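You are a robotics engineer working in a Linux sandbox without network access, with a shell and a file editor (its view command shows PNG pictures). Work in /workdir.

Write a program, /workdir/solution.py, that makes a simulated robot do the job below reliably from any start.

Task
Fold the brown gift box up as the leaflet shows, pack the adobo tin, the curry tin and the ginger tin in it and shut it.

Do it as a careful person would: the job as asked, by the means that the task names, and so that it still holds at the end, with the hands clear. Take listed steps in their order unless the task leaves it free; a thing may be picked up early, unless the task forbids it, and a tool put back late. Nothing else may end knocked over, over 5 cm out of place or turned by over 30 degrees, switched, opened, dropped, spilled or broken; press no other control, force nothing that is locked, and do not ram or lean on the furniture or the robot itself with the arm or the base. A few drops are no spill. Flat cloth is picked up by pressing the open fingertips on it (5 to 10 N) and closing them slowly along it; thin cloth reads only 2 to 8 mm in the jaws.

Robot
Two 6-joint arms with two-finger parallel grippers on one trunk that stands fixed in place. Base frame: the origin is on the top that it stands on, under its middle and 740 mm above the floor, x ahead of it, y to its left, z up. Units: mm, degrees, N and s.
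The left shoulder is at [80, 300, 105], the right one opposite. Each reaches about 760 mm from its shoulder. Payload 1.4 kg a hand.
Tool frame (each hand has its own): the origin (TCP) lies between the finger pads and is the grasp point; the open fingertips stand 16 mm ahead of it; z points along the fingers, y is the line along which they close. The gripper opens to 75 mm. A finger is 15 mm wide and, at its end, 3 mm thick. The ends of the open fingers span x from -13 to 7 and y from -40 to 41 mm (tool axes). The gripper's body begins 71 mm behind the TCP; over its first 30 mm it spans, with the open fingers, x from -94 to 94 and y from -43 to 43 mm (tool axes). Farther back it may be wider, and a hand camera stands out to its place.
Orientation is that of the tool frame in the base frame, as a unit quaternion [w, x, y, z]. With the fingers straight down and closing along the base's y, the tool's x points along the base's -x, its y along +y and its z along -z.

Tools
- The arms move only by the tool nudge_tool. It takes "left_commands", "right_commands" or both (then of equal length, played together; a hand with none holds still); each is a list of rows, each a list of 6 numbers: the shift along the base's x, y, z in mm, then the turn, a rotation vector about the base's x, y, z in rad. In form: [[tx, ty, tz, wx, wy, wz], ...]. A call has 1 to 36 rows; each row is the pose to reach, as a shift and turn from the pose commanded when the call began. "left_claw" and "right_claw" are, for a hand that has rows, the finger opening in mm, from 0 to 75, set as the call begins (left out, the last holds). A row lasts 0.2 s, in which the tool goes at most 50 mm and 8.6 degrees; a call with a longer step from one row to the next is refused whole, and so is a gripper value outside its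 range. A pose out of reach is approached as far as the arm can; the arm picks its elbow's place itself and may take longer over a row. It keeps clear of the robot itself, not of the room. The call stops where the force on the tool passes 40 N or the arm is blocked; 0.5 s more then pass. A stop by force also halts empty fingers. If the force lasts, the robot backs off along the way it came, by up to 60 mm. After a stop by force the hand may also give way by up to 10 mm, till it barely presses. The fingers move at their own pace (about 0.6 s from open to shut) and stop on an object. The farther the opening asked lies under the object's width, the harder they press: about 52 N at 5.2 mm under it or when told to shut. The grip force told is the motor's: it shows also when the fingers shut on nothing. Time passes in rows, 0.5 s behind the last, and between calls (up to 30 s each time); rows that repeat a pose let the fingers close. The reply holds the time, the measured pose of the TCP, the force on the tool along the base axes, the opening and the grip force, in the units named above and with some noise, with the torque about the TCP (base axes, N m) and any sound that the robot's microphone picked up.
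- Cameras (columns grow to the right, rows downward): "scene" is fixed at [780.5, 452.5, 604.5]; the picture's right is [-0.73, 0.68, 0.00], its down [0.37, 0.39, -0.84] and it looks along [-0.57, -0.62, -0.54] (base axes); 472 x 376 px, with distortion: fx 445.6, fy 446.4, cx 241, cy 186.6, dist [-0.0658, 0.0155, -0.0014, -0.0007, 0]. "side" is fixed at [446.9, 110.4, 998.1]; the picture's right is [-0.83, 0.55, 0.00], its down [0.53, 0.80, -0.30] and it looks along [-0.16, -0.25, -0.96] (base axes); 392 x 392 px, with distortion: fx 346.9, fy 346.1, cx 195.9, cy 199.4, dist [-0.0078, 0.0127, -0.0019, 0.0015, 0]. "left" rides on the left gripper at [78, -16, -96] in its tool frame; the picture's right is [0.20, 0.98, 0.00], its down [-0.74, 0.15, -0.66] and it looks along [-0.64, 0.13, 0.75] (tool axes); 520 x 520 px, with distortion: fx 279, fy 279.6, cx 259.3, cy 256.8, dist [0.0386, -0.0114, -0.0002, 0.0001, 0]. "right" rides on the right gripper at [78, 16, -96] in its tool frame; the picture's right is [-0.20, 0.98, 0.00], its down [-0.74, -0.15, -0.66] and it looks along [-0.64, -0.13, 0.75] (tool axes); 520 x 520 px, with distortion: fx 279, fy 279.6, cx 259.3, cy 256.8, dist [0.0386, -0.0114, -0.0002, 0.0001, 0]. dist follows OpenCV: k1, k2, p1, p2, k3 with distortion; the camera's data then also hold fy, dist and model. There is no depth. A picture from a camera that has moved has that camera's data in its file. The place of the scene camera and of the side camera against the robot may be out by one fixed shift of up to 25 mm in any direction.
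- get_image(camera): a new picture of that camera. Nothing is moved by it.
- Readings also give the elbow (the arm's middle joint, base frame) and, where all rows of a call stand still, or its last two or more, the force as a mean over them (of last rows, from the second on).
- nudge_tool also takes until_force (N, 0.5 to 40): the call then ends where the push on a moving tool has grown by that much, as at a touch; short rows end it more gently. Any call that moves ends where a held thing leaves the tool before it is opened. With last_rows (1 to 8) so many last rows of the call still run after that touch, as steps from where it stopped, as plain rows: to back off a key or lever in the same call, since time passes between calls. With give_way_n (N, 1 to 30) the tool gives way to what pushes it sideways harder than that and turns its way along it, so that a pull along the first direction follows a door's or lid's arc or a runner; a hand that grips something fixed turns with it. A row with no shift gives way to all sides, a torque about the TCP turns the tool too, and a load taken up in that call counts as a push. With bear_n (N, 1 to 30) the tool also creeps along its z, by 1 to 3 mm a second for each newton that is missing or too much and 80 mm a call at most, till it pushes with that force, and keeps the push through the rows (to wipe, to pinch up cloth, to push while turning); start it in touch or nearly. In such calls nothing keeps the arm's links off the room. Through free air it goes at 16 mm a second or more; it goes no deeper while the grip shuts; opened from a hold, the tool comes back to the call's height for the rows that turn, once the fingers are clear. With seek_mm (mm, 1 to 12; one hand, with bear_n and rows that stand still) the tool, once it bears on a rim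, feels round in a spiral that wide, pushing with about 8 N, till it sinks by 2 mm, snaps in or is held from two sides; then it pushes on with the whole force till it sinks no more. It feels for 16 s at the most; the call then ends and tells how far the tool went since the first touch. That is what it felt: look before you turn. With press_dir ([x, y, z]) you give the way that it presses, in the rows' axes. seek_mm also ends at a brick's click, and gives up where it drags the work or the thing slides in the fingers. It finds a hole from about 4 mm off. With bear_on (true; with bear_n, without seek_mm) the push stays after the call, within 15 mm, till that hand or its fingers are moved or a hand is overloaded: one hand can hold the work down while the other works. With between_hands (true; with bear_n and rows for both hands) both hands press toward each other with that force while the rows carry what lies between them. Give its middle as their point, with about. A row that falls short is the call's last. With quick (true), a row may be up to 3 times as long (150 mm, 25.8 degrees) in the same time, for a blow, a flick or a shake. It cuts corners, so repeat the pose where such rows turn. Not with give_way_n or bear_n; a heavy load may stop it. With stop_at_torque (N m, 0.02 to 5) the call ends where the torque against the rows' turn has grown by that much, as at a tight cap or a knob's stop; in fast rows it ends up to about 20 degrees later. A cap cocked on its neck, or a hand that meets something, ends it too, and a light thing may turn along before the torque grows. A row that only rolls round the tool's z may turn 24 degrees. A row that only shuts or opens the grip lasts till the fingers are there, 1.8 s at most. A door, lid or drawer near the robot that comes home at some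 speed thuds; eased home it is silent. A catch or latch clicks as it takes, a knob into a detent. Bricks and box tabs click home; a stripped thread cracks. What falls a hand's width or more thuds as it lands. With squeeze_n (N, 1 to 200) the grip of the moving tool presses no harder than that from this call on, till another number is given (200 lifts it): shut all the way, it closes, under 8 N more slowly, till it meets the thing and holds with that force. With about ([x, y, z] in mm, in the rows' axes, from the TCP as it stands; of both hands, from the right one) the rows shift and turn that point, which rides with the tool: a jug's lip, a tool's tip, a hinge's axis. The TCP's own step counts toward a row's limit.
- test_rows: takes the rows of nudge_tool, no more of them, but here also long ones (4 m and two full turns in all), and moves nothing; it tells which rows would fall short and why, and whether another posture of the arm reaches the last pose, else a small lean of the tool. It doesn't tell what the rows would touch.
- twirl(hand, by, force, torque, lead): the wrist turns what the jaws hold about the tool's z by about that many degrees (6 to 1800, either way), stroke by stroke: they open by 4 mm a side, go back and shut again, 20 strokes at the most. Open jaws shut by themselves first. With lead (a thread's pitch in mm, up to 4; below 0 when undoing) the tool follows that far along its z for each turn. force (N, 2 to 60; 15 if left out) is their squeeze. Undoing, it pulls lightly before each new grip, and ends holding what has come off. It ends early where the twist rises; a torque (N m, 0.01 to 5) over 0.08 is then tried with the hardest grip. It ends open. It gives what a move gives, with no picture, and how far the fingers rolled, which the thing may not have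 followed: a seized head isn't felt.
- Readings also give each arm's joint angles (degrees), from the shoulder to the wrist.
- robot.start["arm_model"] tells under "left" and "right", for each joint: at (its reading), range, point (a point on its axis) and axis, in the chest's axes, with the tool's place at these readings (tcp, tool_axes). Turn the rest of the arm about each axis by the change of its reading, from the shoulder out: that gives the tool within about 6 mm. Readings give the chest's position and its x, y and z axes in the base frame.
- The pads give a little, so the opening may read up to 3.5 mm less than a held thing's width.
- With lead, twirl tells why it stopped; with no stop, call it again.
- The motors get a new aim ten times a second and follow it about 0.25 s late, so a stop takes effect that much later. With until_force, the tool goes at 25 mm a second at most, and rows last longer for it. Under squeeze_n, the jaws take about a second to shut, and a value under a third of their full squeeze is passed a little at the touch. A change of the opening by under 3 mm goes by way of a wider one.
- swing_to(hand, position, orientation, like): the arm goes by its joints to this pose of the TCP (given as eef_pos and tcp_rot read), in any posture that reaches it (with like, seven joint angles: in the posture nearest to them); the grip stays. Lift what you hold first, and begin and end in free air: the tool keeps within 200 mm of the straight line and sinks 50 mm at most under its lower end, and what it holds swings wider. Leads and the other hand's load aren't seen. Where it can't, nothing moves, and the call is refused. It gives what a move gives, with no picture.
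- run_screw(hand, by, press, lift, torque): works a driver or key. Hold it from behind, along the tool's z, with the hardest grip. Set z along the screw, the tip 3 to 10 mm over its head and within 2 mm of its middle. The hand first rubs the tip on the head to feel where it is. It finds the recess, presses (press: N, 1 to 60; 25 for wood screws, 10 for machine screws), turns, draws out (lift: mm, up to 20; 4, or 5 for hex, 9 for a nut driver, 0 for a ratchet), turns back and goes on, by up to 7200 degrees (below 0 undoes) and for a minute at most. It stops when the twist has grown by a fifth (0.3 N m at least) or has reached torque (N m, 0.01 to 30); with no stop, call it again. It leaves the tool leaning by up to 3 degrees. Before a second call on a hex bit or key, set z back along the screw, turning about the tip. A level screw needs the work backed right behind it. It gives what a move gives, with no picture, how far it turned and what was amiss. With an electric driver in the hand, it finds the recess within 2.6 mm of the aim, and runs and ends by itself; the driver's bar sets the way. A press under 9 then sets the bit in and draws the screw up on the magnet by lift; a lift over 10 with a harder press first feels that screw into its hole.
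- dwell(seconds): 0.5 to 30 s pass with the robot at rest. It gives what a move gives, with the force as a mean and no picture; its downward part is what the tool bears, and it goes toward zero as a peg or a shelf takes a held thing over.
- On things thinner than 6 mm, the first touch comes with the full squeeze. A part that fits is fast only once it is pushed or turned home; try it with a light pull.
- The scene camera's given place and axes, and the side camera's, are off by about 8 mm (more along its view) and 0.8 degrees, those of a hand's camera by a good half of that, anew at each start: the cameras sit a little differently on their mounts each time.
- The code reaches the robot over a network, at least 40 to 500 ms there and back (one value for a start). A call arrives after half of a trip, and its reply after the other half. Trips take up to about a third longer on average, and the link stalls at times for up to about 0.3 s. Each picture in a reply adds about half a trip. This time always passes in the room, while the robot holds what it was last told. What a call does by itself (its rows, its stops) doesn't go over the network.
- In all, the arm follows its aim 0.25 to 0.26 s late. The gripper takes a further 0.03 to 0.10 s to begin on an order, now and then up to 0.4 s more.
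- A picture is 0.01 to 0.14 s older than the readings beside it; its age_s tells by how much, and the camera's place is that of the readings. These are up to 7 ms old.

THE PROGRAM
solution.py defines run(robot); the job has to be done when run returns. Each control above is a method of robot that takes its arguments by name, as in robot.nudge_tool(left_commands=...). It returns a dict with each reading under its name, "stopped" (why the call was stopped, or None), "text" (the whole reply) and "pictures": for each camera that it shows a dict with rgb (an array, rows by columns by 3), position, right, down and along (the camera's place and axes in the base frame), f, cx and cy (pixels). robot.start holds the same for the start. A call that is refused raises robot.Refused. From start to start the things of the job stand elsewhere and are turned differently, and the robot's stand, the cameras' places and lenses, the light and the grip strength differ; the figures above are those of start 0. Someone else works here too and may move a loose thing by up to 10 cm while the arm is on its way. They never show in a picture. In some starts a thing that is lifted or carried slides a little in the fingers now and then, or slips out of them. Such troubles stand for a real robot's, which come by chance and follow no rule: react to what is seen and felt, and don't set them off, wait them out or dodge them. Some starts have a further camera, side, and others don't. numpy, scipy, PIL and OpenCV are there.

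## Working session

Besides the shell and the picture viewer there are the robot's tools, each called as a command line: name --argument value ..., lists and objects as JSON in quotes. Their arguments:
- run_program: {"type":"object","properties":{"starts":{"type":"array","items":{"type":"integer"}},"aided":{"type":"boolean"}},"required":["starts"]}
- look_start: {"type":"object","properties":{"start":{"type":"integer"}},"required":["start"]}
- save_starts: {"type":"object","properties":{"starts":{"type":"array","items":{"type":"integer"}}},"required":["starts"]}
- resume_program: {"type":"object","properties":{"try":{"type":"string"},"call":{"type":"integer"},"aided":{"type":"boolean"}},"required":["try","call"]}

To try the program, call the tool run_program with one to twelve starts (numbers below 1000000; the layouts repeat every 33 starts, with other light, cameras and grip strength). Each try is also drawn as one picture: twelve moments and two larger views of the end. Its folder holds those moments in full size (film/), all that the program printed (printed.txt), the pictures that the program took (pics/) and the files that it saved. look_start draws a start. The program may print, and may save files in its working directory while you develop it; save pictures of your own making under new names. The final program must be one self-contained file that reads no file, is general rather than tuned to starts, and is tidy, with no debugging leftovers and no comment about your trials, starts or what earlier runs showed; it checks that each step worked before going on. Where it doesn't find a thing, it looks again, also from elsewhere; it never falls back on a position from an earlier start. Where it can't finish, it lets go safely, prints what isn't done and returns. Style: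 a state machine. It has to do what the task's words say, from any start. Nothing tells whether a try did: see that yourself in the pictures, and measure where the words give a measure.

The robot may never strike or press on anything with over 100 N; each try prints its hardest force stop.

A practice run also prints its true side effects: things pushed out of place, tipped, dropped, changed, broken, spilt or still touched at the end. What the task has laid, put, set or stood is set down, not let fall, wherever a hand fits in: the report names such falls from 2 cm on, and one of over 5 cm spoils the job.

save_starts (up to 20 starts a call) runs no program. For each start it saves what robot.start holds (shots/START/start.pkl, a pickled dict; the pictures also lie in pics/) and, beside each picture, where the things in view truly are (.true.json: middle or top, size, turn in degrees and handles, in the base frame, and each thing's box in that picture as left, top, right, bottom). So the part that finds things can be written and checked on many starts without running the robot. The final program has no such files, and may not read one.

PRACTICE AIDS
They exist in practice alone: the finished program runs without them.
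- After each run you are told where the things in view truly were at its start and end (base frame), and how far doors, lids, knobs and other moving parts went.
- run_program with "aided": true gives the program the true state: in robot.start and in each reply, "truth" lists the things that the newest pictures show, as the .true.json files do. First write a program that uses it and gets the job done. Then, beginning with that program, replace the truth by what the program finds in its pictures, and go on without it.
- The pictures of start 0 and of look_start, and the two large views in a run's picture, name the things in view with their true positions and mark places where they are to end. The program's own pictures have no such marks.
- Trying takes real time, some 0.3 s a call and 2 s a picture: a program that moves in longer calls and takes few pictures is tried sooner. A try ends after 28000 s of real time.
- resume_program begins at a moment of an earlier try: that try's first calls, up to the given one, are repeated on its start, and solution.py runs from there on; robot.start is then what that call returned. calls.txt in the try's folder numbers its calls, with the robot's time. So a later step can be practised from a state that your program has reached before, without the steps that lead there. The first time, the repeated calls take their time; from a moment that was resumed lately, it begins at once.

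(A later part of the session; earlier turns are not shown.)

```bash
cd /workdir; cat dev/p3.py
```

```text
cosd = lambda a: math.cos(math.radians(a))


sind = lambda a: math.sin(math.radians(a))


def at(p, R, F=(0, 0, 0), tip=TIP, M=(0, 0, 0)):
    F = np.array(F, float)
    return p - R @ tip, R, np.r_[F, np.cross(R @ (np.array(tip) - TIP), F) / 1000 + M]


def S(x, tag, h, cams=("side",)): x.pic(*cams); x.show(tag, h)


def drag(x, h, loc, to, yaw, N=5, mu=0.7):
    c, B = x.box(); f, u = B[:, 0], B[:, 1]
    R = tool_axes(-UP, -u); p = x.P(*loc, 4)
    turn = rot(UP, yaw - x.truth["brown gift box"]["yaw"]); p2 = np.r_[to, 0] + turn @ (p - c); d = unit(p2 - p)
    x.fly(h, at(p + UP * 40, R)[:2], claw=75); x.go(h, at(p + UP * 8, R)); x.go(h, at(p, R, -UP * N), mm=6); S(x, "pressed", h)
    x.go(h, at(p + 10 * d, R, (d * mu - UP) * N), at(p2, turn @ R, (d * mu - UP) * N), mm=15); S(x, "dragged", h)
    x.go(h, at(p2, turn @ R), at(p2 + UP * 40, turn @ R)); S(x, "up", h)


def span(x, h, U, t0, t1, a=6, sq=8, N=12, side=-1, pics=(), gap=66, release=True):
    c, B = x.box(); f, u = B[:, 0], B[:, 1]
    def T(t, z, n, gap=75):
        R = tool_axes(-UP * cosd(t) + f * sind(t), side * u)
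        s = -np.sign(R[:, 1] @ f)
        return at(c + B @ [64 - a, U, z], R, -UP * n, (0, s * (gap / 2), 16))
    x.fly(h, T(5, 65, 0)[:2], claw=75); x.go(h, T(0, 14, 0)); x.go(h, T(t0, 5, 0), T(t0, 4, N), mm=5)
    S(x, "press", h, ("side",) + pics)
    x.go(h, T(t0, 4, N, gap), claw=0, squeeze_n=sq, hold=1)
    x.go(h, T((t0 + t1) / 2, 4, N, gap), deg=7, hold=1); S(x, "half", h, ("side",) + pics)
    x.go(h, T(t1, 4, N, gap), deg=7); S(x, "tilted", h, ("side",) + pics)
    if release:
        x.go(h, T(t1, 4, N, 75), claw=75)
        x.go(h, T(t1, 4, 0), T(10, 70, 0), deg=7); S(x, "off", h)


def frame(cx, cy, yaw):
    f = np.array([sind(yaw), -cosd(yaw), 0]); return np.array([cx, cy, 0.]), np.column_stack([f, np.cross(UP, f), UP])


def wallpose(c, B, U, sk, side, th=0, w=90, lift=0, F=(0, 0, 0), where=None, r=34):
    d = B @ [cosd(w), 0, sind(w)]
    p = c + B @ [-64 + 128 * cosd(th), U, 2 + 128 * sind(th) + lift] + r * d
    F = B @ np.array(F, float)
    M = np.zeros(3) if where is None else np.cross(c + B @ where - p, F) / 1000
    return at(p, tool_axes(-d * cosd(sk) + B[:, 1] * sind(sk), side * B[:, 1]), F, M=M)


def regrip(x, h, U, sk, side, r=34, fly=False):
    c, B = x.box(); a = x.truth["front wall"]["now"]; out = B[:, 0] * max(0, 64 * cosd(a) - 25)
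    p, R, _ = wallpose(c, B, U, sk, side, r=r); low = UP * 64 * (sind(a) - 1)
    if fly: x.fly(h, (p + out - R[:, 2] * 55, R), claw=75)
    else: x.go(h, (p + out - R[:, 2] * 55, R), claw=75)
    x.go(h, (p + out + low, R), mm=12)
    x.go(h, wallpose(c, B, U, sk, side, r=r, F=(0, 0, -3)), claw=0, squeeze_n=200, mm=6, hold=4)


def stand(x, h, c, B, U, sk, side, wait=30):
    def T(th, w, Mf, back=False):
        Mb = 5 * min(th, max(27, .47 * th)) if not back else 5 * max(0, th - 82)
        s = 55; N = max(Mb / s, 1 if back else 3)
        if th == 0: return wallpose(c, B, U, sk, side, th, w, F=(0, 0, -4), where=(64 - Mf / 4, U, 0))
        k = np.clip((128 * cosd(th) + s - Mf / N) / max(1, 128 * sind(th)), -0.5, 0.6)
        s = Mf / N + k * 128 * sind(th) - 128 * cosd(th)
        return wallpose(c, B, U, sk, side, th, w, F=(-k * N, 0, -N), where=(-64 - s, U, 0))
    for part in (((0, 120, 270), (0, 145, 340)), ((15, 160, 340), (30, 172, 330), (45, 175, 270)), ((60, 175, 200), (75, 175, 120)), ((90, 170, 20), (110, 160, -120)), ((130, 152, -135), (145, 150, -140))):
        x.go(h, *[T(*p) for p in part], mm=15); S(x, str(part[-1]), h, ("side", "scene"))
    x.dwell(wait); S(x, "held", h)
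    x.go(h, *[T(th, w, 0, True) for th, w in ((130, 150), (110, 150), (90, 140), (60, 125), (30, 105), (10, 95))], wallpose(c, B, U, sk, side), mm=15); S(x, "down", h, ("side", "scene"))


def earpose(c, B, sg, e, sk, w=0, r=38, a=30, lift=0, F=(0, 0, 0), M=(0, 0, 0), shift=0):
    f, u = B[:, 0], B[:, 1]; W = rot(u, -w); o = sg * u
    d = W @ (o * cosd(e) + UP * sind(e)); al = W @ f
    p = c + 64 * f + 2 * UP + al * a + o * (100 + shift) + d * r + UP * lift
    R = tool_axes(-d * cosd(sk) + al * sind(sk), -al)
    return at(p, R, B @ np.array(F, float), (0, 0, 0), B @ np.array(M, float))


def lean_pose(p, direction, degrees, xdir): 
    return tool_axes(-UP * cosd(degrees) + unit(direction) * sind(degrees), xdir)


def lidpose(c, B, sg, phi, lam=0, U=85, d=62, dip=0, sk=0, F=(0, 0, 0), M=(0, 0, 0), dn=0, tip=TIP):
    f, u = B[:, 0], B[:, 1]; way = lambda a: -f * cosd(a) + UP * sind(a)
    d2, n = way(phi + lam), way(phi + lam + 90)
    p = c - 64 * f + 2 * UP + 65 * way(phi) + d * d2 + sg * U * u + dn * n
    z = (-sg * u * cosd(sk) - d2 * sind(sk)) * cosd(dip) - n * sind(dip)
    return at(p, tool_axes(z, -d2), B @ np.array(F, float), tip, B @ np.array(M, float))


def seat(x, h, down=8):
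    p, R = x.aim(h); x.go(h, (p - UP * 8, R, -UP * 16))
    p = np.r_[p[:2], x.pose(h)[0][2] + 2]; x.go(h, (p, R, -UP * down), hold=1)


def poke(c, B, sg, fu, z, a, b=0, chi=90, F=(0, 0, 0), tip=TIP):
    f, o = B[:, 0], sg * B[:, 1]; tan = lambda v: math.tan(math.radians(v))
    zt = unit(-UP - o * tan(a) - f * tan(b)); y = np.cross(-UP, f * cosd(chi) + o * sind(chi))
    return at(c + f * fu[0] + o * fu[1] + UP * z, tool_axes(zt, np.cross(y, zt)), f * F[0] + o * F[1] + UP * F[2], tip)


def earpt(end, e, r=42, off=6):
    return (end * (64 - r * sind(e) + off * cosd(e)), 100 + r * cosd(e) + off * sind(e))


def ears(x, h, sg, gap=66, a=38, bb=0):
    c, B = x.box(); K = lambda *a, **k: poke(c, B, sg, *a, **k)
    x.fly(h, K((-110, 195), 70, 57, bb, 0)[:2], claw=0)
    x.go(h, K((-112, 170), 40, 57, bb, 0), K((-105, 138), 35, 57, bb, 0))
    x.go(h, *[K(np.add(earpt(-1, e, r, 4), (-6, 0)), 35, 57, max(b, bb), -b / 1.6, F=(cosd(e), -1.3 * sind(e), 0)) for e, r, b in ((0, 38, 0), (30, 42, 5), (60, 44, 15), (85, 44, 26), (115, 42, 38))], mm=12, hold=12); S(x, "back ear", h, ("side", h))
    x.go(h, K((-10, 160), 50, 50, 10, 0)); x.fly(h, K((30, 150), 95, a, 0)[:2])
    x.go(h, K((95, 142), 90, a, 0), K((95, 138), 28, a, 0), *[K(earpt(1, e, 42, 4), 28, a, 0, F=(-cosd(e), -sind(e), 0)) for e in (0, 30, 60, 100)], mm=15, hold=10); S(x, "front ear", h, ("side", h))
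    x.go(h, K((10, 155), 28, a)); x.go(h, K((-4, 155), 25, 38), claw=gap); S(x, "pre ram", h, ("side", h))
    x.go(h, K((-4, 125), 25, 38), K((-4, 100), 25, 38, F=(0, -3.5, 0)), K((-4, 75), 25, 38, F=(0, -3, 0)), mm=12); S(x, "ram", h, ("side", h))
    x.go(h, K((-6, 55), 25, 35, F=(0, -1.5, 0)), claw=75, mm=8, hold=4); S(x, "spread", h, ("side", "scene", h))
    x.dwell(25)
    x.go(h, K((0, 100), 25, 38), K((0, 160), 35, 38), claw=30); S(x, "out", h, ("side", "scene"))


def holdwall(x, g, U, sk, side, to, down=12):
    c, B = x.box(); p, R, _ = wallpose(c, B, U, sk, side)
    x.fly(g, (p - R[:, 2] * 80 + B[:, 0] * 15, R), claw=75)
    regrip(x, g, U, sk, side); x.go(g, wallpose(*frame(*to), U, sk, side), mm=15); x.expect(*to)
    seat(x, g, down); S(x, "hold", g, ("side", "scene"))


def tilted(c, B, sg, pose, deg):
    T = rot(B[:, 0], sg * deg); o = c - sg * 103 * B[:, 1]
    return o + T @ (pose[0] - o), T @ pose[1]


def chain_in(x, h, g, sg, down=12, b=15):
    c, B = x.box(); K = lambda *a, **k: poke(c, B, sg, *a, chi=0, **k); held = x.aim(g)
    x.fly(h, K((0, 265), 50, 45, b)[:2], claw=0)
    x.go(g, tilted(c, B, sg, held, 9)); S(x, "tilt", g, ("side", "scene"))
    x.go(h, K((0, 265), 12, 48, b), K((0, 215), 12, 50, b), mm=15); S(x, "under", h, ("side", "scene", h))
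    x.both(*[[K((0, 205), 45, 50, b)], [held, (*held, -UP * down)]][::1 if h == "left" else -1], mm=10); S(x, "up", h)
    x.go(h, *[K((0, u), z, a, 20, F=F) for u, z, a, F in ((175, 75, 48, (0, -.7, .7)), (145, 85, 42, (0, -1.2, .5)), (115, 95, 35, (0, -1.7, 0)))], mm=12); S(x, "raised", h, ("side", "scene", h))


def roll(x, h, sg, f0=0, b=28, r=45, a0=6):
    c, B = x.box(); K = lambda *a, **k: poke(c, B, sg, *a, chi=0, **k)
    s = -np.sign(K((0, 0), 0, 0)[1][:, 1] @ B[:, 1]) * sg
    def A(psi, a, g, F=2.5, r=r): return K((f0, 100 - r * sind(psi)), 67 + r * cosd(psi), a, b, F=(0, -F * cosd(psi), -F * sind(psi)), tip=(0, s * g / 2, 16))
    x.go(h, A(-8, 35, 60, 1.5), claw=60, mm=10)
    x.go(h, A(30, 28, 60), A(60, 18, 60), A(90, a0 + 4, 60, 2.5), mm=10); S(x, "90", h, ("side", h))
    x.go(h, A(120, a0, 50, 2.5), mm=10, claw=50, hold=0)
    x.go(h, K((f0, 90), 30, a0, b, F=(0, 0, -1)), mm=10, claw=34); S(x, "145", h, ("side", h))
    x.go(h, K((f0, 99), 26, 0, b), mm=10, claw=0, squeeze_n=200, hold=6); S(x, "shut", h, ("side", h))
    x.go(h, K((f0, 100), 34, 0, b), claw=20); x.go(h, K((f0, 100), 34, 0, b), claw=0, squeeze_n=6, hold=8)
    x.go(h, K((f0, 100), 26, 0, b, F=(0, 0, -13)), mm=4, hold=3); S(x, "drag", h)
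    x.relax(h); x.claw(h, 30, squeeze_n=200)


def tap(x, h, sg):
    c, B = x.box(); K = lambda *a, **k: poke(c, B, sg, *a, chi=0, **k)
    x.fly(h, K((-110, 170), 50, 60, 0)[:2], claw=0)
    x.go(h, K((-110, 90), 48, 60, 0), K((-75, 90), 48, 60, 0), K((-68, 90), 48, 60, 0, F=(3, 0, 0)), mm=12); S(x, "tap", h)
    x.go(h, K((-95, 90), 48, 60, 0), K((-100, 170), 50, 60, 0), mm=12); S(x, "tapped", h)


def sidegrip(c, B, sg, f=17, b=25, z=25, F=(0, 0, 0)): return poke(c, B, sg, (f, 100), z, 0, b, 0, F=F)


def click(x, h, sg, b=20):
    c, B = x.box(); K = lambda *a, **k: poke(c, B, sg, *a, chi=0, **k)
    x.go(h, K((15, 100), 90, 15, b + 5)); x.go(h, K((5, 82), 80, 45, b), claw=0)
    x.go(h, K((0, 82), 55, 45, b), K((0, 82), 50, 45, b, F=(0, 0, -13)), mm=6, hold=3); S(x, "click", h)
    x.go(h, K((0, 82), 55, 45, b), K((10, 120), 120, 40, b))


def lidgrip(x, g, sg, sk=20, d=70):
    c, B = x.box(); L = lambda **k: lidpose(c, B, sg, 86, d=d, sk=sk, **k)
    p, R, _ = L(U=82); x.fly(g, (p - R[:, 2] * 110, R), claw=60); x.go(g, (p, R)); x.go(g, (p, R), claw=0, squeeze_n=200, hold=4); S(x, "lidgrip", g)


def flap(x, h, sg, a=35, b=60, u=30):
    c, B = x.box(); o = np.array([-64 - 65 * cosd(86), 67]) + [2, 125]
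    def K(phi, r, F, tip=TIP):
        q = o + r * np.array([sind(phi), cosd(phi)]) + 3 * np.array([-cosd(phi), sind(phi)])
        return poke(c, B, sg, (q[0], u), q[1], a, b, 0, F=(F[0], 0, F[1]), tip=tip)
    E = lambda phi, F, s=18, dz=0: K(phi, 57 + dz, F, (9, 0, 16 - s))
    N = lambda phi, F: K(phi, 42, (F * cosd(phi), -F * sind(phi)))
    x.fly(h, E(-8, (0, 0), 25, 45)[:2], claw=0); x.go(h, E(-8, (0, 0), 25, 8), E(-4, (0, -2), 25), E(15, (0.5, -5), 22), mm=8); S(x, "edge", h, ("side", "scene", h))
    x.go(h, E(35, (0, -5), 20), E(55, (0, -4), 18), mm=8); S(x, "flap55", h, ("side", "scene", h))
    x.go(h, N(70, 3), N(90, 3), mm=8); S(x, "flap90", h, ("side", "scene", h))
    x.go(h, N(115, 3.5), N(140, 4), N(160, 4.5), N(178, 6), mm=10); S(x, "flap180", h, ("side", "scene", h))
    x.dwell(25); x.go(h, N(150, 2), N(120, 1), N(95, 0), K(75, 75, (0, 0))); S(x, "flap off", h)


def tin(x, h, name, fu, sg, t):
    c, B = x.box(); tip = (0, 0, 8); P = np.array(x.truth[name]["centre"]); P[2] += 2
    put = lambda z, a=t, F=(0, 0, 0), df=0, du=0: poke(c, B, sg, (fu[0] + df, fu[1] + du + max(0, z - 30) * (40 - fu[1]) / 160), z, a, 0, 90, F=F, tip=tip)
    R0 = put(0)[1]; best = []
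    for a in range(0, 360, 15):
        R = rot(UP, a) @ R0; room = min(x.arm[h].solve(P + UP * dz - R @ tip, R)[1] for dz in (0, 60))
        room = min([room] + [(np.hypot(*(P - R[:, 2] * d - o)[:2]) - 130) / 2 for d in (90, 190) for o in (FOOT[h], 0)]); best.append((room, a))
    R = rot(UP, max(best)[1]) @ R0
    x.fly(h, at(P + UP * 70, R, tip=tip)[:2], claw=75); x.go(h, at(P, R, tip=tip), mm=15); x.go(h, at(P, R, tip=tip), claw=0, squeeze_n=30, hold=6)
    x.go(h, at(P + UP * 70, R, tip=tip)); gate = put(105, t + 15, df=45 - fu[0], du=170 - fu[1])
    x.fly(h, gate[:2]); x.go(h, put(100, t + 12, df=15 - fu[0]), put(55, t + 3), put(25), put(14, F=(0, 0, -2)), mm=12); S(x, name, h); x.relax(h); x.claw(h, 60); x.go(h, put(55, t + 3), put(100, t + 12, df=15 - fu[0]), gate)
    x.pic("side"); c, B = x.box(); print(B.T @ (np.array(x.truth[name]["centre"]) - c), x.truth[name]["tilt"])


def sidehold(x, g, sg, to=None, down=12, f=38, b=42, z=42):
    c, B = x.box(); p, R, _ = sidegrip(c, B, sg, f, b, z)
    x.fly(g, (p - R[:, 2] * 70 + sg * B[:, 1] * 60 + B[:, 0] * 30, R), claw=45); x.go(g, (p - R[:, 2] * 70, R), (p, R)); x.go(g, (p, R), claw=0, squeeze_n=200, hold=4)
    if to: x.go(g, sidegrip(*frame(*to), sg, f, b, z + 2), mm=15); x.expect(*to)
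    seat(x, g, down); S(x, "hold", g)


def leave(x, g, d=70):
    x.relax(g); x.claw(g, 35); p, R = x.aim(g); x.go(g, (p - R[:, 2] * d, R))


def park(x, h): x.fly(h, (np.array([300, 450 if h == "left" else -450, 130]), tool_axes(-UP, [-.8, -.5 if h == "left" else .5, 0])))


def flappose(c, B, sg, phi, flip, sk=0, lean=-5, r=40, U=70, F=(0, 0, 0), M=(0, 0, 0), roll=0):
    f, u = B[:, 0], B[:, 1]; way = lambda a: f * sind(a) + UP * cosd(a)
    d = way(phi + lean); p = c - 69.7 * f + 67 * UP + 125.3 * way(lean) + r * d + sg * U * u
    d = way(phi + lean + roll)
    return at(p, tool_axes(-sg * u * cosd(sk) - d * sind(sk), flip * d), B @ np.array(F, float), TIP, B @ np.array(M, float))


def gflap(x, h, sg, p1=108, back=58, sk=8):
    c, B = x.box(); P = lambda *a, **k: flappose(c, B, sg, *a, flip=-1, sk=sk, r=36, **{"U": 64, **k})
    def T(phi, M): return P(phi, lean=-4, F=(-M / 150, 0, -M / 35), M=(0, M / 1000, 0))
    x.fly(h, P(0, U=150)[:2], claw=50); x.go(h, P(0)); x.go(h, P(0), claw=0, squeeze_n=200, hold=4); S(x, "flap grip", h)
    x.go(h, *[T(p, 4.4 * min(p, max(27, .33 * p))) for p in np.arange(p1, 0, -15)[::-1]]); S(x, "flap bent", h, ("side", "scene", h))
    x.go(h, *[T(p, 3 * max(0, p - back)) for p in np.linspace(p1, back, 5)[1:]]); x.go(h, P(back), claw=50); x.go(h, P(back, U=150)); S(x, "flap off", h)


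def lidway(B, a): return B[:, 0] * sind(a) + UP * cosd(a)


def wingpose(c, B, sg, e, lam, el, flip=1, s=80, d=30, back=0, F=(0, 0, 0), M=(0, 0, 0), hinge=-69.):
    o = sg * B[:, 1]; al, n = lidway(B, lam), lidway(B, lam + 90); w = o * cosd(e) + n * sind(e)
    z = -w * cosd(el) - al * sind(el); xx = flip * (w * sind(el) - al * cosd(el))
    return at(c + hinge * B[:, 0] + 67 * UP + 92 * o + al * s + w * d - z * back, tool_axes(z, xx), B @ np.array(F, float), TIP, M)


def tuckpose(c, B, sg, phi, lam, flip, sk=25, r=28, U=62, back=0, F=(0, 0, 0), M=(0, 0, 0), hinge=-66.):
    o = sg * B[:, 1]; d = lidway(B, lam + phi); z = -o * cosd(sk) + d * sind(sk)
    return at(c + hinge * B[:, 0] + 67 * UP + 125.3 * lidway(B, lam) + r * d + U * o - z * back, tool_axes(z, flip * d), B @ np.array(F, float), TIP, M)


def wings(x, elL=42, elR=52, lam=40, to=None, e1=98):
    c, B = x.box(); EL = {"left": elL, "right": elR}; SG = {"left": -1, "right": 1}; y0 = x.truth["brown gift box"]["yaw"] % 360
    st = lambda t: frame(*(np.array([c[0], c[1], y0]) * (1 - t) + np.array(to) * t))
    def W(h, e, l, t=0, **k): return wingpose(*st(t), SG[h], e, l, EL[h], **{"d": 39, "s": 68, **k})
    def two(f, ts, **k): return x.both([f("left", t) for t in ts], [f("right", t) for t in ts], mm=40, deg=8, **k)
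    def pre(h, d, s, off):
        R = W(h, 28, -5)[1]; p, R0, _ = W(h, 0, -5, d=d, s=s); return at(p + R0 @ TIP + B[:, 0] * off, R)
    for h in HANDS: x.fly(h, pre(h, 90, 80, 14)[:2], claw=70)
    two(lambda h, t: pre(h, 90 - 54 * t, 80 - 12 * t, 14 - 4 * t), np.linspace(0, 1, 5)[1:]); S(x, "at wings", "left", ("side", "scene", "left", "right"))
    two(lambda h, t: W(h, 25, -5), [0, 0, 0, 0], claws={"left": 0, "right": 0}, squeeze_n=200); S(x, "gripped", "left", ("side", "scene"))
    two(lambda h, t: W(h, 25 + (e1 - 25) * t, -5, t * .7), np.linspace(0, 1, 16)[1:]); S(x, "folded", "left", ("side", "scene", "left", "right"))
    two(lambda h, t: W(h, e1, -5 + (lam + 5) * t, .7 + .3 * t, hinge=-69 + 3 * min(1, t * 2), F=(0, 0, -2.5)), np.linspace(0, 1, 13)[1:]); x.expect(*to); S(x, "lid down", "left", ("side", "scene", "left", "right"))


def lidangle(x): return x.truth["lid"]["now"] + x.truth["back wall"]["now"] - 90


def press(x, h, sg):
    c, B = x.box(); K = lambda *a, **k: poke(c, B, sg, *a, **k)
    x.by(h, UP * 80); x.fly(h, K((30, 20), 150, 40, 15)[:2], claw=0); x.go(h, K((35, 10), 110, 35, 15), K((40, 10), 69, 35, 15, F=(0, 0, -4)), K((40, 10), 66, 35, 15, F=(0, 0, -12)), mm=8); S(x, "pressed", h, ("side", "scene", h))
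    x.go(h, K((40, 10), 72, 35, 15), K((40, 30), 150, 40, 15)); S(x, "shut", h, ("side", "scene", h))


def lidtip(c, B, sg, lam, a=40, b=10, chi=90, s=90, U=45, off=0, F=0):
    p = -66 * np.array([1, 0]) + s * np.array([sind(lam), cosd(lam)]) + (2.5 + off) * np.array([-cosd(lam), sind(lam)])
    return poke(c, B, sg, (p[0], U), 67 + p[1], a, b, chi, F=(0, 0, -F))


def unwing(x, h, sg, out=45):
    c, B = x.box(); x.relax(h); x.claw(h, 16); p, R = x.aim(h)
    x.go(h, (p - R[:, 2] * 35, R), (p - R[:, 2] * 35 + sg * B[:, 1] * out + UP * 10, R))


def presslid(x, g, sg, wait=0):
    c, B = x.box(); L = lambda l, s=108, **k: lidtip(c, B, sg, l, 40, 22, s=s, U=35, **k)
    x.go(g, L(80, F=2), L(90, F=3), L(91, F=8), mm=8); S(x, "pressed", g, ("side", "scene"))
    if wait: x.dwell(wait)
    x.go(g, L(88, off=0), L(70, off=15), L(66, off=30)); S(x, "lid free", g, ("side", "scene"))


def roofpose(c, B, lam, phi, r=38, t=None, U=0, a=0, flip=1, lift=0, F=(0, 0, 0), gap=None):
    t = 90 + lam + phi / 2 if t is None else t; g = 2 * r * cosd(phi / 2) + 3 if gap is None else gap
    z = lidway(B, t) * cosd(a) - B[:, 1] * sind(a); R = tool_axes(z, flip * B[:, 1]); s = np.sign(R[:, 1] @ lidway(B, t - 90))
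    p = c - 66 * B[:, 0] + 67 * UP + 125.3 * lidway(B, lam) + r * lidway(B, lam + phi) + 2 * lidway(B, lam + phi - 90) + U * B[:, 1] - z * lift
    return at(p, R, B @ np.array(F, float), (0, s * g / 2, 16))


def roof(x, h, g, U=20, a=22):
    x.go(g, (*x.aim(g), -UP * 5)); unwing(x, h, 1); S(x, "N off", h); c, B = x.box()
    Q = lambda l, p, **k: roofpose(c, B, l, p, **{"t": max(182, 90 + l + p / 2), "U": U, "a": a, **k})
    x.go(h, poke(c, B, 1, (30, 140), 165, 15, 45, 20), Q(40, 58, gap=66, lift=25, U=120, a=30), claw=66); x.go(h, Q(40, 58, gap=66, lift=22)); x.go(h, Q(40, 62, gap=66, F=(0, 0, -1)), mm=8); S(x, "on roof", h, ("side", "scene", h))
    unwing(x, g, -1); S(x, "F off", g); c, B = x.box()
    x.go(h, Q(45, 70, gap=66, F=(0, 0, -2)), Q(50, 76, gap=66, F=(0, 0, -2)), mm=8); S(x, "50/76", h, ("side", "scene", h, g))
    for l, p in ((54, 88), (57, 100), (59, 112)):
        x.go(h, Q(l, p, F=(0, 0, -1.5)), claw=2 * 38 * cosd(p / 2), mm=8, hold=1); S(x, f"{l}/{p}", h, ("side", "scene", h, g))
    x.go(h, *[Q(l, 112, F=(0, 0, -1.5), t=205) for l in (64, 69)], mm=6); S(x, "in", h, ("side", "scene", h, g))
    x.go(h, Q(69, 100, t=200, gap=56, r=32), claw=56, mm=6); S(x, "open", h, ("side", "scene", h, g))
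    x.go(h, Q(69, 100, t=200, gap=56, r=32, lift=50)); S(x, "up", h, ("side", "scene", h, g)); c, B = x.box()
    x.go(h, lidtip(c, B, 1, 66, 40, 22, s=108, U=35, off=25), claw=0); x.go(h, lidtip(c, B, 1, 70, 40, 22, s=108, U=35)); presslid(x, h, 1)


def wingcrease(x, el=26, e1=86, back=52, to=None):
    c, B = x.box(); SG = {"left": -1, "right": 1}; y0 = x.truth["brown gift box"]["yaw"] % 360
    st = lambda t: frame(*(np.array([c[0], c[1], y0]) * (1 - t) + np.array(to) * t))
    def W(h, e, t=0, **k): return wingpose(*st(t), SG[h], e, -5, el, **{"d": 37, "s": 82, **k})
    def two(f, ts, **k): return x.both([f("left", t) for t in ts], [f("right", t) for t in ts], mm=40, deg=8, **k)
    def pre(h, d, off):
        R = W(h, 28)[1]; p, R0, _ = W(h, 0, d=d); return at(p + R0 @ TIP + B[:, 0] * off, R)
    for h in HANDS: x.fly(h, pre(h, 90, 14)[:2], claw=70)
    two(lambda h, t: pre(h, 90 - 56 * t, 14 - 4 * t), np.linspace(0, 1, 5)[1:]); S(x, "at wings", "left")
    two(lambda h, t: W(h, 25), [0, 0, 0, 0], claws={"left": 0, "right": 0}, squeeze_n=200); S(x, "gripped", "left")
    two(lambda h, t: W(h, 25 + (e1 - 25) * t, t), np.linspace(0, 1, 16)[1:]); x.expect(*to); S(x, "folded", "left", ("side", "scene"))
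    two(lambda h, t: W(h, e1 + (back - e1) * t, 1), np.linspace(0, 1, 8)[1:])
    two(lambda h, t: W(h, back, 1), [0, 0], claws={"left": 22, "right": 22})
    two(lambda h, t: W(h, back, 1, back=55 * t), [.5, 1]); S(x, "wings off", "left")


def wingtip(c, B, sg, e, lam, s=86, d=40, off=0, Fn=0, down=0, a=44, b=15):
    o = sg * B[:, 1]; al, n = lidway(B, lam), lidway(B, lam + 90); w = o * cosd(e) + n * sind(e); m = o * sind(e) - n * cosd(e)
    p = B.T @ (-68 * B[:, 0] + 67 * UP + 92 * o + al * s + w * d + m * (4 + off)); F = B.T @ (-m * Fn - UP * down)
    return poke(c, B, sg, (p[0], sg * p[1]), p[2], a, b, 0, F=(F[0], sg * F[1], F[2]))


def squeeze(x, e1=108, lam=60):
    c, B = x.box(); SG = {"left": -1, "right": 1}
    def two(f, ts, **k): return x.both([wingtip(c, B, -1, **f(t)) for t in ts], [wingtip(c, B, 1, **f(t)) for t in ts], mm=12, deg=8, **k)
    Fn = lambda e: 3 * min(e - 48, .5 * e) / 40 * 0.9
    x.both([wingtip(c, B, -1, 48, -5, d=85, off=15, s=95)], [wingtip(c, B, 1, 48, -5, d=85, off=15, s=95)], claws={"left": 0, "right": 0})
    two(lambda t: dict(e=48, lam=-5, off=15, d=t), [60, 40])
    two(lambda e: dict(e=e, lam=-5, Fn=Fn(e), down=Fn(e) * .3), np.linspace(48, e1, 7)); S(x, "squeezed", "left", ("side", "scene"))
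    two(lambda l: dict(e=e1, lam=l, Fn=Fn(e1), down=1.8), np.linspace(-5, 35, 6)[1:]); S(x, "35", "left", ("side", "scene"))
    two(lambda l: dict(e=100, lam=l, Fn=Fn(100), down=1.8), np.linspace(35, lam, 4)[1:]); S(x, "lowered", "left", ("side", "scene"))
    two(lambda t: dict(e=90, lam=lam, off=t), [0, 30]); S(x, "released", "left", ("side", "scene"))


def wingcrease(x, el=24, e1=110, back=60, to=None):
    c, B = x.box(); SG = {"left": -1, "right": 1}; y0 = x.truth["brown gift box"]["yaw"] % 360
    def W(h, k, **kw): return wingpose(*frame(*k[2:]), SG[h], k[int(h == "right")], -5, np.interp(k[int(h == "right")], [25, 80], [38, el]), **{"d": 37, "s": 84, **kw})
    def two(f, ts, **k): return x.both([f("left", t) for t in ts], [f("right", t) for t in ts], mm=40, deg=8, **k)
    here = [c[0], c[1], y0]
    def pre(h, d, off):
        R = W(h, [28, 28] + here)[1]; p, R0, _ = W(h, [0, 0] + here, d=d); return at(p + R0 @ TIP + B[:, 0] * off, R)
    for h in HANDS: x.fly(h, pre(h, 90, 14)[:2], claw=70)
    two(lambda h, t: pre(h, 90 - 56 * t, 14 - 4 * t), np.linspace(0, 1, 5)[1:]); S(x, "at wings", "left")
    keys = np.array([[25, 25] + here, [e1, 66, to[0], to[1], to[2] - 10], [70, e1, to[0], to[1], to[2] + 10], [back, back, *to]], float)
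    two(W, keys[[0, 0, 0, 0]], claws={"left": 0, "right": 0}, squeeze_n=200)
    for a, b in zip(keys, keys[1:]):
        two(W, np.linspace(a, b, 12)[1:], hold=6); x.expect(*b[2:]); S(x, "folded", "left")
    two(W, keys[[3, 3]], claws={"left": 22, "right": 22})
    two(lambda h, t: W(h, keys[3], back=55 * t), [.5, 1]); S(x, "wings off", "left")


def wingtip(c, B, sg, e, lam, s=86, d=40, off=0, Fl=0, down=0, a=44, b=15):
    o = sg * B[:, 1]; al, n = lidway(B, lam), lidway(B, lam + 90); w = o * cosd(e) + n * sind(e)
    p = B.T @ (-68 * B[:, 0] + 67 * UP + 92 * o + al * s + w * d + o * (4 + off))
    return poke(c, B, sg, (p[0], sg * p[1]), p[2], a, b, 0, F=(0, -Fl, -down))


def squeeze(x, e0=58, e1=108, lam=60):
    c, B = x.box()
    def two(f, ts, **k): return x.both([wingtip(c, B, -1, **f(t)) for t in ts], [wingtip(c, B, 1, **f(t)) for t in ts], mm=12, deg=8, **k)
    Fl = lambda e: 3 * (e - e0) / 40
    two(lambda t: dict(e=e0, lam=-5, off=40, d=50, s=95), [0], claws={"left": 0, "right": 0})
    two(lambda t: dict(e=e0, lam=-5, off=t), [20, 8])
    two(lambda e: dict(e=e, lam=-5, Fl=Fl(e), down=Fl(e) * .2), np.linspace(e0, e1, 7)); S(x, "squeezed", "left", ("side", "scene"))
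    two(lambda l: dict(e=e1, lam=l, Fl=Fl(e1), down=1.8), np.linspace(-5, 35, 6)[1:]); S(x, "35", "left", ("side", "scene"))
    two(lambda l: dict(e=102, lam=l, Fl=Fl(102), down=1.8), np.linspace(35, lam, 4)[1:]); S(x, "lowered", "left", ("side", "scene"))
    two(lambda t: dict(e=90, lam=lam, off=t), [0, 30]); S(x, "released", "left", ("side", "scene"))


def walltop(x, g, sg, f=-35, down=9):
    c, B = x.box(); K = lambda u, z, F=0: poke(c, B, sg, (f, u), z, 25, 15, 0, F=(0, 0, -F))
    x.go(g, K(125, 120), K(110, 76), claw=0); x.go(g, K(96, 73), mm=6); x.go(g, K(97, 68, 2), K(97, 68, down), mm=6); S(x, "holder", g)


def tuck(x, h, g, sg, lam0=70, p0=17, sk=12, r=40):
    walltop(x, g, -sg); c, B = x.box(); o = sg * B[:, 1]
    def T(phi, lam, P=0, M=0, out=0, **k):
        p, R, F = tuckpose(c, B, sg, phi, lam, 1, sk, **{"r": r, "U": 76, "F": (-P * cosd(lam), 0, P * sind(lam)), "M": B[:, 1] * M, **k})
        return p + out * lidway(B, lam + phi - 90), R, F
    R = T(p0, lam0)[1]; tip = T(0, lam0); tip = tip[0] + tip[1] @ TIP
    x.go(h, poke(c, B, sg, (70, 160), 120, 55, 55, -40), at(tip + o * 55, R), claw=50); x.go(h, at(tip, R)); S(x, "at flap", h)
    tip = T(p0, lam0 - 3); tip = tip[0] + tip[1] @ TIP
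    x.go(h, at(tip, R), claw=0, squeeze_n=200, mm=6, hold=4); S(x, "flap grip", h)
    x.go(h, T(28, 60, 1.4, .12), T(40, 55, 1.4, .13)); S(x, "lifted", h)
    x.go(h, *[T(p, 55, 1.4, .13 + (p - 50) * .0013) for p in np.linspace(50, 108, 7)]); S(x, "flap bent", h, ("side", "scene", h))
    if x.truth["brown gift box"]["tilt"] > 8: raise Unreachable("tipped")
    x.go(h, *[T(p, l, .3, .19) for p, l in ((106, 60), (105, 64), (103, 67), (101, 69))], mm=8); S(x, "flap in", h, ("side", "scene", h))
    x.go(h, T(94, 69, out=7), claw=20); x.go(h, T(94, 68, out=7, back=60), mm=10); S(x, "flap free", h, ("side", "scene", h))
    x.relax(g); x.by(g, UP * 70 - o * 15); S(x, "unheld", g); c, B = x.box()
    x.go(g, lidtip(c, B, -sg, 68, 40, 22, s=108, U=35, off=20), lidtip(c, B, -sg, 72, 40, 22, s=108, U=35)); presslid(x, g, -sg)


def crease(x, h, g, sg, lam0=70, p0=14, sk=6, r=39, low=36):
    walltop(x, g, -sg); c, B = x.box(); o = sg * B[:, 1]
    def T(phi, lam, P=0, M=0, out=0, **k):
        p, R, F = tuckpose(c, B, sg, phi, lam, 1, sk, **{"r": r, "U": 73, "F": (-P * cosd(lam), 0, P * sind(lam)), "M": B[:, 1] * M, **k})
        return p + out * lidway(B, lam + phi - 90), R, F
    R = T(p0, lam0)[1]; tip = T(0, lam0); tip = tip[0] + tip[1] @ TIP
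    x.go(h, poke(c, B, sg, (70, 160), 130, 55, 55, -40), at(tip + o * 55 + UP * 8, R), claw=40); x.go(h, at(tip + UP * 5, R)); S(x, "at flap", h)
    tip = T(p0, lam0 - 3); tip = tip[0] + tip[1] @ TIP
    x.go(h, at(tip, R), claw=0, squeeze_n=200, mm=6, hold=4); S(x, "flap grip", h)
    x.go(h, T(28, 58, 1.4, .12), T(50, low, 2, .13)); S(x, "lifted", h)
    x.go(h, *[T(p, low, 2, .13 + (p - 50) * .0015) for p in np.linspace(50, 106, 7)], hold=10); S(x, "flap bent", h, ("side", "scene", h))
    if x.truth["brown gift box"]["tilt"] > 8: raise Unreachable("tipped")
    x.go(h, T(85, low, 1, .1), T(60, low + 4), mm=8)
    x.go(h, T(60, low + 4), claw=24); x.go(h, T(60, low + 4, back=60), mm=12); S(x, "flap free", h)
    x.relax(g); x.by(g, UP * 70 - o * 15); S(x, "unheld", g)


def roof(x, h, sg, U=15, a=15, r=40):
    c, B = x.box(); l0, p0 = lidangle(x), x.truth["tuck flap"]["now"]; g0 = min(74, 2 * r * cosd(p0 / 2) + 2)
    Q = lambda l, p, **k: roofpose(c, B, l, p, **{"r": r, "t": max(190, 90 + l + p / 2), "U": sg * U, "a": sg * a, **k})
    x.go(h, Q(l0, p0, gap=g0, lift=30, U=sg * 110, a=sg * 20, t=198), claw=g0); x.go(h, Q(l0, p0, gap=g0, lift=25)); x.go(h, Q(l0 + 3, p0 + 6, gap=g0, F=(0, 0, -1)), mm=8); S(x, "on roof", h, ("side", "scene", h))
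    for l, p in ((l0 + 7, 80), (max(52, l0 + 8), 95), (max(55, l0 + 9), 112)):
        x.go(h, Q(l, p, F=(0, 0, -1)), claw=2 * r * cosd(p / 2), mm=8, hold=1); S(x, f"{l}/{p}", h, ("side", "scene", h))
    x.go(h, *[Q(l, 112, F=(0, 0, -1.5), t=205) for l in (64, 69)], mm=6); S(x, "in", h, ("side", "scene", h))
    x.go(h, Q(69, 100, t=200, gap=58, r=34), claw=58, mm=6); S(x, "open", h, ("side", "scene", h))
    x.go(h, Q(69, 100, t=200, gap=58, r=34, lift=50)); S(x, "up", h); c, B = x.box()
    x.go(h, lidtip(c, B, sg, 66, 40, 22, s=108, U=35, off=25), claw=0); x.go(h, lidtip(c, B, sg, 70, 40, 22, s=108, U=35)); presslid(x, h, sg)
```

```bash
cd /workdir; cat dev/xlib.py; cat dev/e45.py; cat dev/mk.sh dev/rs.sh dev/pr.sh
```

```text
import pickle
np.set_printoptions(suppress=True, precision=1, linewidth=200)
HANDS = ("left", "right")
TIP = np.array([0, 0, 16.])
KP = np.array([80, 80, 80, 10, 10, 10.])
FOOT = {"left": np.array([60, 300, 0.]), "right": np.array([60, -300, 0.])}
def radial(h, p): return unit((p - FOOT[h]) * [1, 1, 0])
BAND = np.array([0.35, 1.05, 0.85, 0.75, 0.7, 0.75])
CAL = {'right': [1.47, -0.12, 1.0, 2.63, 3.02, -1.03, 18.63, 2.54, -1.07, -0.46, -0.63, 0.93, 0.42, -2.54, 0.0], 'left': [-0.44, 0.39, 0.34, 1.38, 0.18, 0.33, 6.51, -1.42, -1.58, 0.35, -0.65, -0.71, 0.08, -1.63, -0.0]}


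def blend(a, b, t):
    return a[0] + (b[0] - a[0]) * t, Rotation.from_rotvec(rotvec(b[1] @ a[1].T) * t).as_matrix() @ a[1]


def six(f):
    return np.r_[f, np.zeros(6 - len(f))]


class Unreachable(Exception):
    pass


class X:
    def __init__(self, robot, state=None, model=None):
        self.robot = robot
        self.now = robot.start
        self.model = model or robot.start["arm_model"]
        self.arm = {h: Arm(self.model[h], np.array([0, 0, 105.])) for h in HANDS}
        for h in HANDS:
            self.arm[h].error = np.array(CAL[h])
        self.truth, self.log, self.n = {}, [], 0
        self.take(robot.start)
        self.sent = {h: self.q(h) for h in HANDS}
        self.goal = {h: self.q(h) for h in HANDS}
        self.lead = {h: np.zeros(6) for h in HANDS}
        self.push = {h: np.zeros(3) for h in HANDS}
        if state:
            self.sent, self.goal, self.lead, self.push = ({h: np.array(v) for h, v in d.items()} for d in state[:4])
            self.n = state[4]
            self.truth = state[5] if len(state) > 5 else {}

    def take(self, reply):
        if "left_eef_pos" in reply:
            self.now = reply
        for t in reply.get("truth", []) or []:
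            self.truth[t["name"].replace("brown gift box ", "")] = t
        return reply

    def q(self, h):
        return np.array(self.now[h + "_joint angles"], float)[Arm.JOINTS]

    def pose(self, h):
        return self.arm[h].true(self.q(h))

    def aim(self, h):
        return self.arm[h].true(self.goal[h])

    def force(self, h):
        return np.array(self.now[h + "_wrist_force"], float)

    def send(self, cmds, claws=None, **kw):
        n = max(len(c) for c in cmds.values())
        cmds = {h: np.array([self.sent[h]] + (list(c) + [c[-1]] * n)[:n]) for h, c in cmds.items()}
        parts = np.ones(n)
        for h, c in cmds.items():
            p, r = self.arm[h].read(c)
            parts = np.maximum(parts, np.ceil(np.maximum(np.linalg.norm(np.diff(p, axis=0), axis=1) / 46, Rotation.from_matrix(r[1:] @ r[:-1].transpose(0, 2, 1)).magnitude() / 0.14)))
        cmds = {h: [c[i] + (c[i + 1] - c[i]) * (j + 1) / parts[i] for i in range(n) for j in range(int(parts[i]))] for h, c in cmds.items()}
        n = int(parts.sum())
        for i in range(0, n, 36):
            args, ends = dict(kw), {}
            for h, c in cmds.items():
                c = np.array((list(c) + [c[-1]] * n)[i:min(n, i + 36)])
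                p0, r0 = self.arm[h].read(self.sent[h])
                p, r = self.arm[h].read(c)
                args[h + "_commands"] = np.c_[p - p0, Rotation.from_matrix(r @ r0.T).as_rotvec()].tolist()
                ends[h] = c[-1]
                if claws and h in claws and i == 0:
                    args[h + "_claw"] = claws[h]
            reply = self.take(self.robot.nudge_tool(**args))
            self.sent.update(ends)
            extra = [l for l in reply["text"].split("\n") if any(w in l for w in ("short", "sound", "click", "thud", "heard", "micro"))]
            if extra: print("   !!", self.n + 1, [e[-110:] for e in extra])
            if any("short by" in e for e in extra): self.note("nudge", reply); raise Unreachable("short")
            if reply["stopped"]:
                print("STOPPED", self.n + 1, reply["stopped"])
                for h in HANDS:
                    self.sent[h] = self.goal[h] = self.q(h); self.lead[h] = np.zeros(6); self.push[h] = np.zeros(3)
            self.note("nudge", reply)
            if reply["stopped"] and "until_force" not in kw:
                self.pic("side", "scene"); print(self.state()); raise Unreachable("stopped")
            if reply["stopped"]:
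                break
        return reply

    def relax(self, h, force=None):
        q = self.q(h)
        self.goal[h], self.push[h], self.lead[h] = q, six(force if force is not None else [0, 0, 0]), np.zeros(6)
        q = q + self.bend(h, q, self.push[h])
        self.send({h: [self.sent[h] + (q - self.sent[h]) * t for t in (0.34, 0.67, 1)]})

    def expect(self, *a): pass

    def dwell(self, seconds):
        self.note("dwell", self.take(self.robot.dwell(seconds=seconds)))

    def note(self, kind, reply):
        self.n += 1
        self.log.append({"kind": kind, "n": self.n, "state": [{h: v.tolist() for h, v in d.items()} for d in (self.sent, self.goal, self.lead, self.push)] + [self.n, dict(self.truth)],
                         "reply": {k: v for k, v in reply.items() if k != "pictures"}})

    def bend(self, h, q, force):
        if not np.any(force):
            return np.zeros(6)
        p, r = self.arm[h].true(q + np.vstack([np.zeros(6), np.eye(6) * 0.01]))
        tip = p + r @ TIP
        jac = np.c_[(tip[1:] - tip[0]) / 1000, Rotation.from_matrix(r[1:] @ r[0].T).as_rotvec()] / math.radians(0.01)
        return np.degrees(jac @ six(force) / KP)

    def playq(self, paths, claws=None, hold=2, comp=3, **kw):
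        cmds = {}
        for h, qs in paths.items():
            lead, last, out = self.lead[h], self.goal[h] + self.bend(h, self.goal[h], self.push[h]), []
            for q in qs:
                self.goal[h], self.push[h] = q[:6], (q[6:] if len(q) > 6 else self.push[h])
                q = self.goal[h] + self.bend(h, self.goal[h], self.push[h])
                lead = np.clip(lead + comp * (q - last), np.minimum(-BAND, lead), np.maximum(BAND, lead))
                last = q
                out.append(q + lead)
            cmds[h] = out + out[-1:] * hold
            self.lead[h] = lead
        return self.send(cmds, claws, **kw)

    def ik(self, h, pose):
        q, room = self.arm[h].solve(np.array(pose[0], float), pose[1])
        if room < 3:
            raise Unreachable(f"{h} {pose[0]} z={pose[1][:, 2]} q={q} room={room:.1f}")
        return q

    def route(self, h, poses, mm=25, deg=5):
        out, a, fa = [], self.aim(h), six(self.push[h])
        for b in poses:
            fb = six(b[2]) if len(b) > 2 else np.zeros(6)
            b = (np.array(b[0], float), b[1])
            n = max(1, math.ceil(np.linalg.norm(b[0] - a[0]) / mm), math.ceil(np.degrees(np.linalg.norm(rotvec(b[1] @ a[1].T))) / deg), math.ceil(np.linalg.norm((fb - fa)[:3]) / 3))
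            out += [np.r_[self.ik(h, blend(a, b, (i + 1) / n)), fa + (fb - fa) * (i + 1) / n] for i in range(n)]
            a, fa = b, fb
        return out

    def jroute(self, h, qb):
        qa, n = self.goal[h], 1
        while True:
            qs = qa + (qb - qa) * np.linspace(0, 1, n + 1)[:, None]
            p, r = self.arm[h].true(qs)
            if np.linalg.norm(np.diff(p, axis=0), axis=1).max() < 30 and Rotation.from_matrix(r[1:] @ r[:-1].transpose(0, 2, 1)).magnitude().max() < 0.085:
                return list(qs[1:])
            n += 1 + n // 4

    def go(self, h, *poses, mm=25, deg=5, claw=None, **kw):
        return self.playq({h: self.route(h, poses, mm, deg)}, None if claw is None else {h: claw}, **kw)

    def fly(self, h, pose, claw=None):
        return self.playq({h: self.jroute(h, self.ik(h, pose))}, None if claw is None else {h: claw})

    def both(self, left, right, mm=25, deg=5, claws=None, **kw):
        return self.playq({"left": self.route("left", left, mm, deg), "right": self.route("right", right, mm, deg)}, claws, **kw)

    def by(self, h, d, **kw):
        p, r = self.aim(h)
        return self.go(h, (p + np.array(d, float), r), **kw)

    def claw(self, h, gap, rows=4, **kw):
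        return self.playq({h: [self.goal[h]] * rows}, {h: gap}, **kw)

    def settle(self, h, times=1):
        for _ in range(times):
            q = self.q(h); e = self.goal[h] - q; lead = self.sent[h] - q
            cmd = np.where(abs(e) < 0.12, self.sent[h], np.where(e * lead > 0.5 * BAND * abs(e), self.sent[h] + e, self.goal[h] + np.sign(e) * BAND * 0.9))
            self.lead[h] = cmd - self.goal[h]
            self.send({h: [cmd] * 3})

    def pic(self, *cams):
        for cam in cams:
            reply = self.take(self.robot.get_image(camera=cam))
            self.note("pic " + cam, reply)
        return View(reply["pictures"][cam])

    def save(self):
        pickle.dump({"log": self.log, "model": self.model, "start": {k: v for k, v in self.robot.start.items() if k != "pictures"}}, open("log.pkl", "wb"))

    def show(self, tag, h, tip=(0, 0, 16)):
        p, r = self.pose(h); a, ar = self.aim(h); c, B = self.box()
        p, a = p + r @ tip, a + ar @ tip
        print(f"{self.n} {tag} {h[0]} tip={B.T @ (p - c)} err={B.T @ (p - a)} rot={np.degrees(B.T @ rotvec(r @ ar.T)).round()} gap={self.now[h + '_finger_gap']:.0f}", self.state())

    def state(self):
        b = self.truth["brown gift box"]
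        short = lambda k: "".join(w[0] for w in k.split())
        return f"box {b['centre'][0]:.0f},{b['centre'][1]:.0f},{b['centre'][2]:.0f} y{b['yaw']:.0f} t{b['tilt']} " + " ".join(f"{short(k)}={t['now']:.0f}" for k, t in sorted(self.truth.items()) if "now" in t and abs(t["now"]) > 0.5)

    def box(self):
        b = self.truth["brown gift box"]
        yaw = math.radians(b["yaw"])
        f = np.array([math.sin(yaw), -math.cos(yaw), 0])
        return np.array([*b["centre"][:2], 0.0]), np.column_stack([f, np.cross(UP, f), UP])

    def P(self, f, u, z):
        c, B = self.box()
        return c + B @ [f, u, z]


def run(robot):
    x = X(robot, *RESUME) if "RESUME" in globals() else X(robot)
    try:
        main(x)
    except Unreachable as e:
        print("UNREACHABLE", e)
    finally:
        x.save()


def hold(x, h, f, u, lean=0.4, force=15, toward=None):
    p = x.P(f, u, 3); rad = radial(h, p); R = tool_axes(-UP + lean * (rad if toward is None else toward), -rad); p = p - R @ TIP
    x.fly(h, (p + UP * 90, R), claw=0); x.go(h, (p + UP * 12, R)); x.go(h, (p, R), (p, R, -UP * force), mm=6)
def main(x):
    x.pic("side"); N = "right"; F = "left"; c, B = x.box()
    crease(x, F, N, -1)
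    x.truth["lid"]["now"] += 0
    if "DRY" in globals(): x.truth["lid"]["now"] = 42; x.truth["tuck flap"]["now"] = 56
    c, B = x.box(); x.go(F, poke(c, B, -1, (20, 230), 170, 55, 25, 0))
    roof(x, N, 1)
    x.dwell(20); S(x, "later", F, ("side", "scene", F))
#!/bin/bash
cd /workdir; cat dev/kin.py dev/cam.py dev/arm.py dev/xlib.py "$@" > solution.py; python3 -c "import ast;ast.parse(open('solution.py').read())"
#!/bin/bash
# rs.sh RUN CALL files... : solution.py that resumes after that call
cd /workdir; r=$1; n=$2; shift 2; dev/mk.sh "$@"
python3 - $r $n <<'EOP'
import sys,glob,pickle
d=glob.glob(f'runs/{int(sys.argv[1]):03d}_*')[0]; L=pickle.load(open(d+'/log.pkl','rb')); n=int(sys.argv[2])
e=[e for e in L['log'] if e['n']==n][0]; assert 'pic' not in e['kind'],e['kind']
open('solution.py','a').write(f"\nRESUME = ({e['state']!r}, {L['model']!r})\n"); print(d,n,e['kind'])
EOP
#!/bin/bash
cd /workdir; d=$(ls -d runs/* | tail -1); sed -E 's/ (lbe|lfe|liw|low|lwt|rbe|rfe|riw|row|rwt)=[-0-9]+//g' $d/printed.txt | cut -c1-200
```

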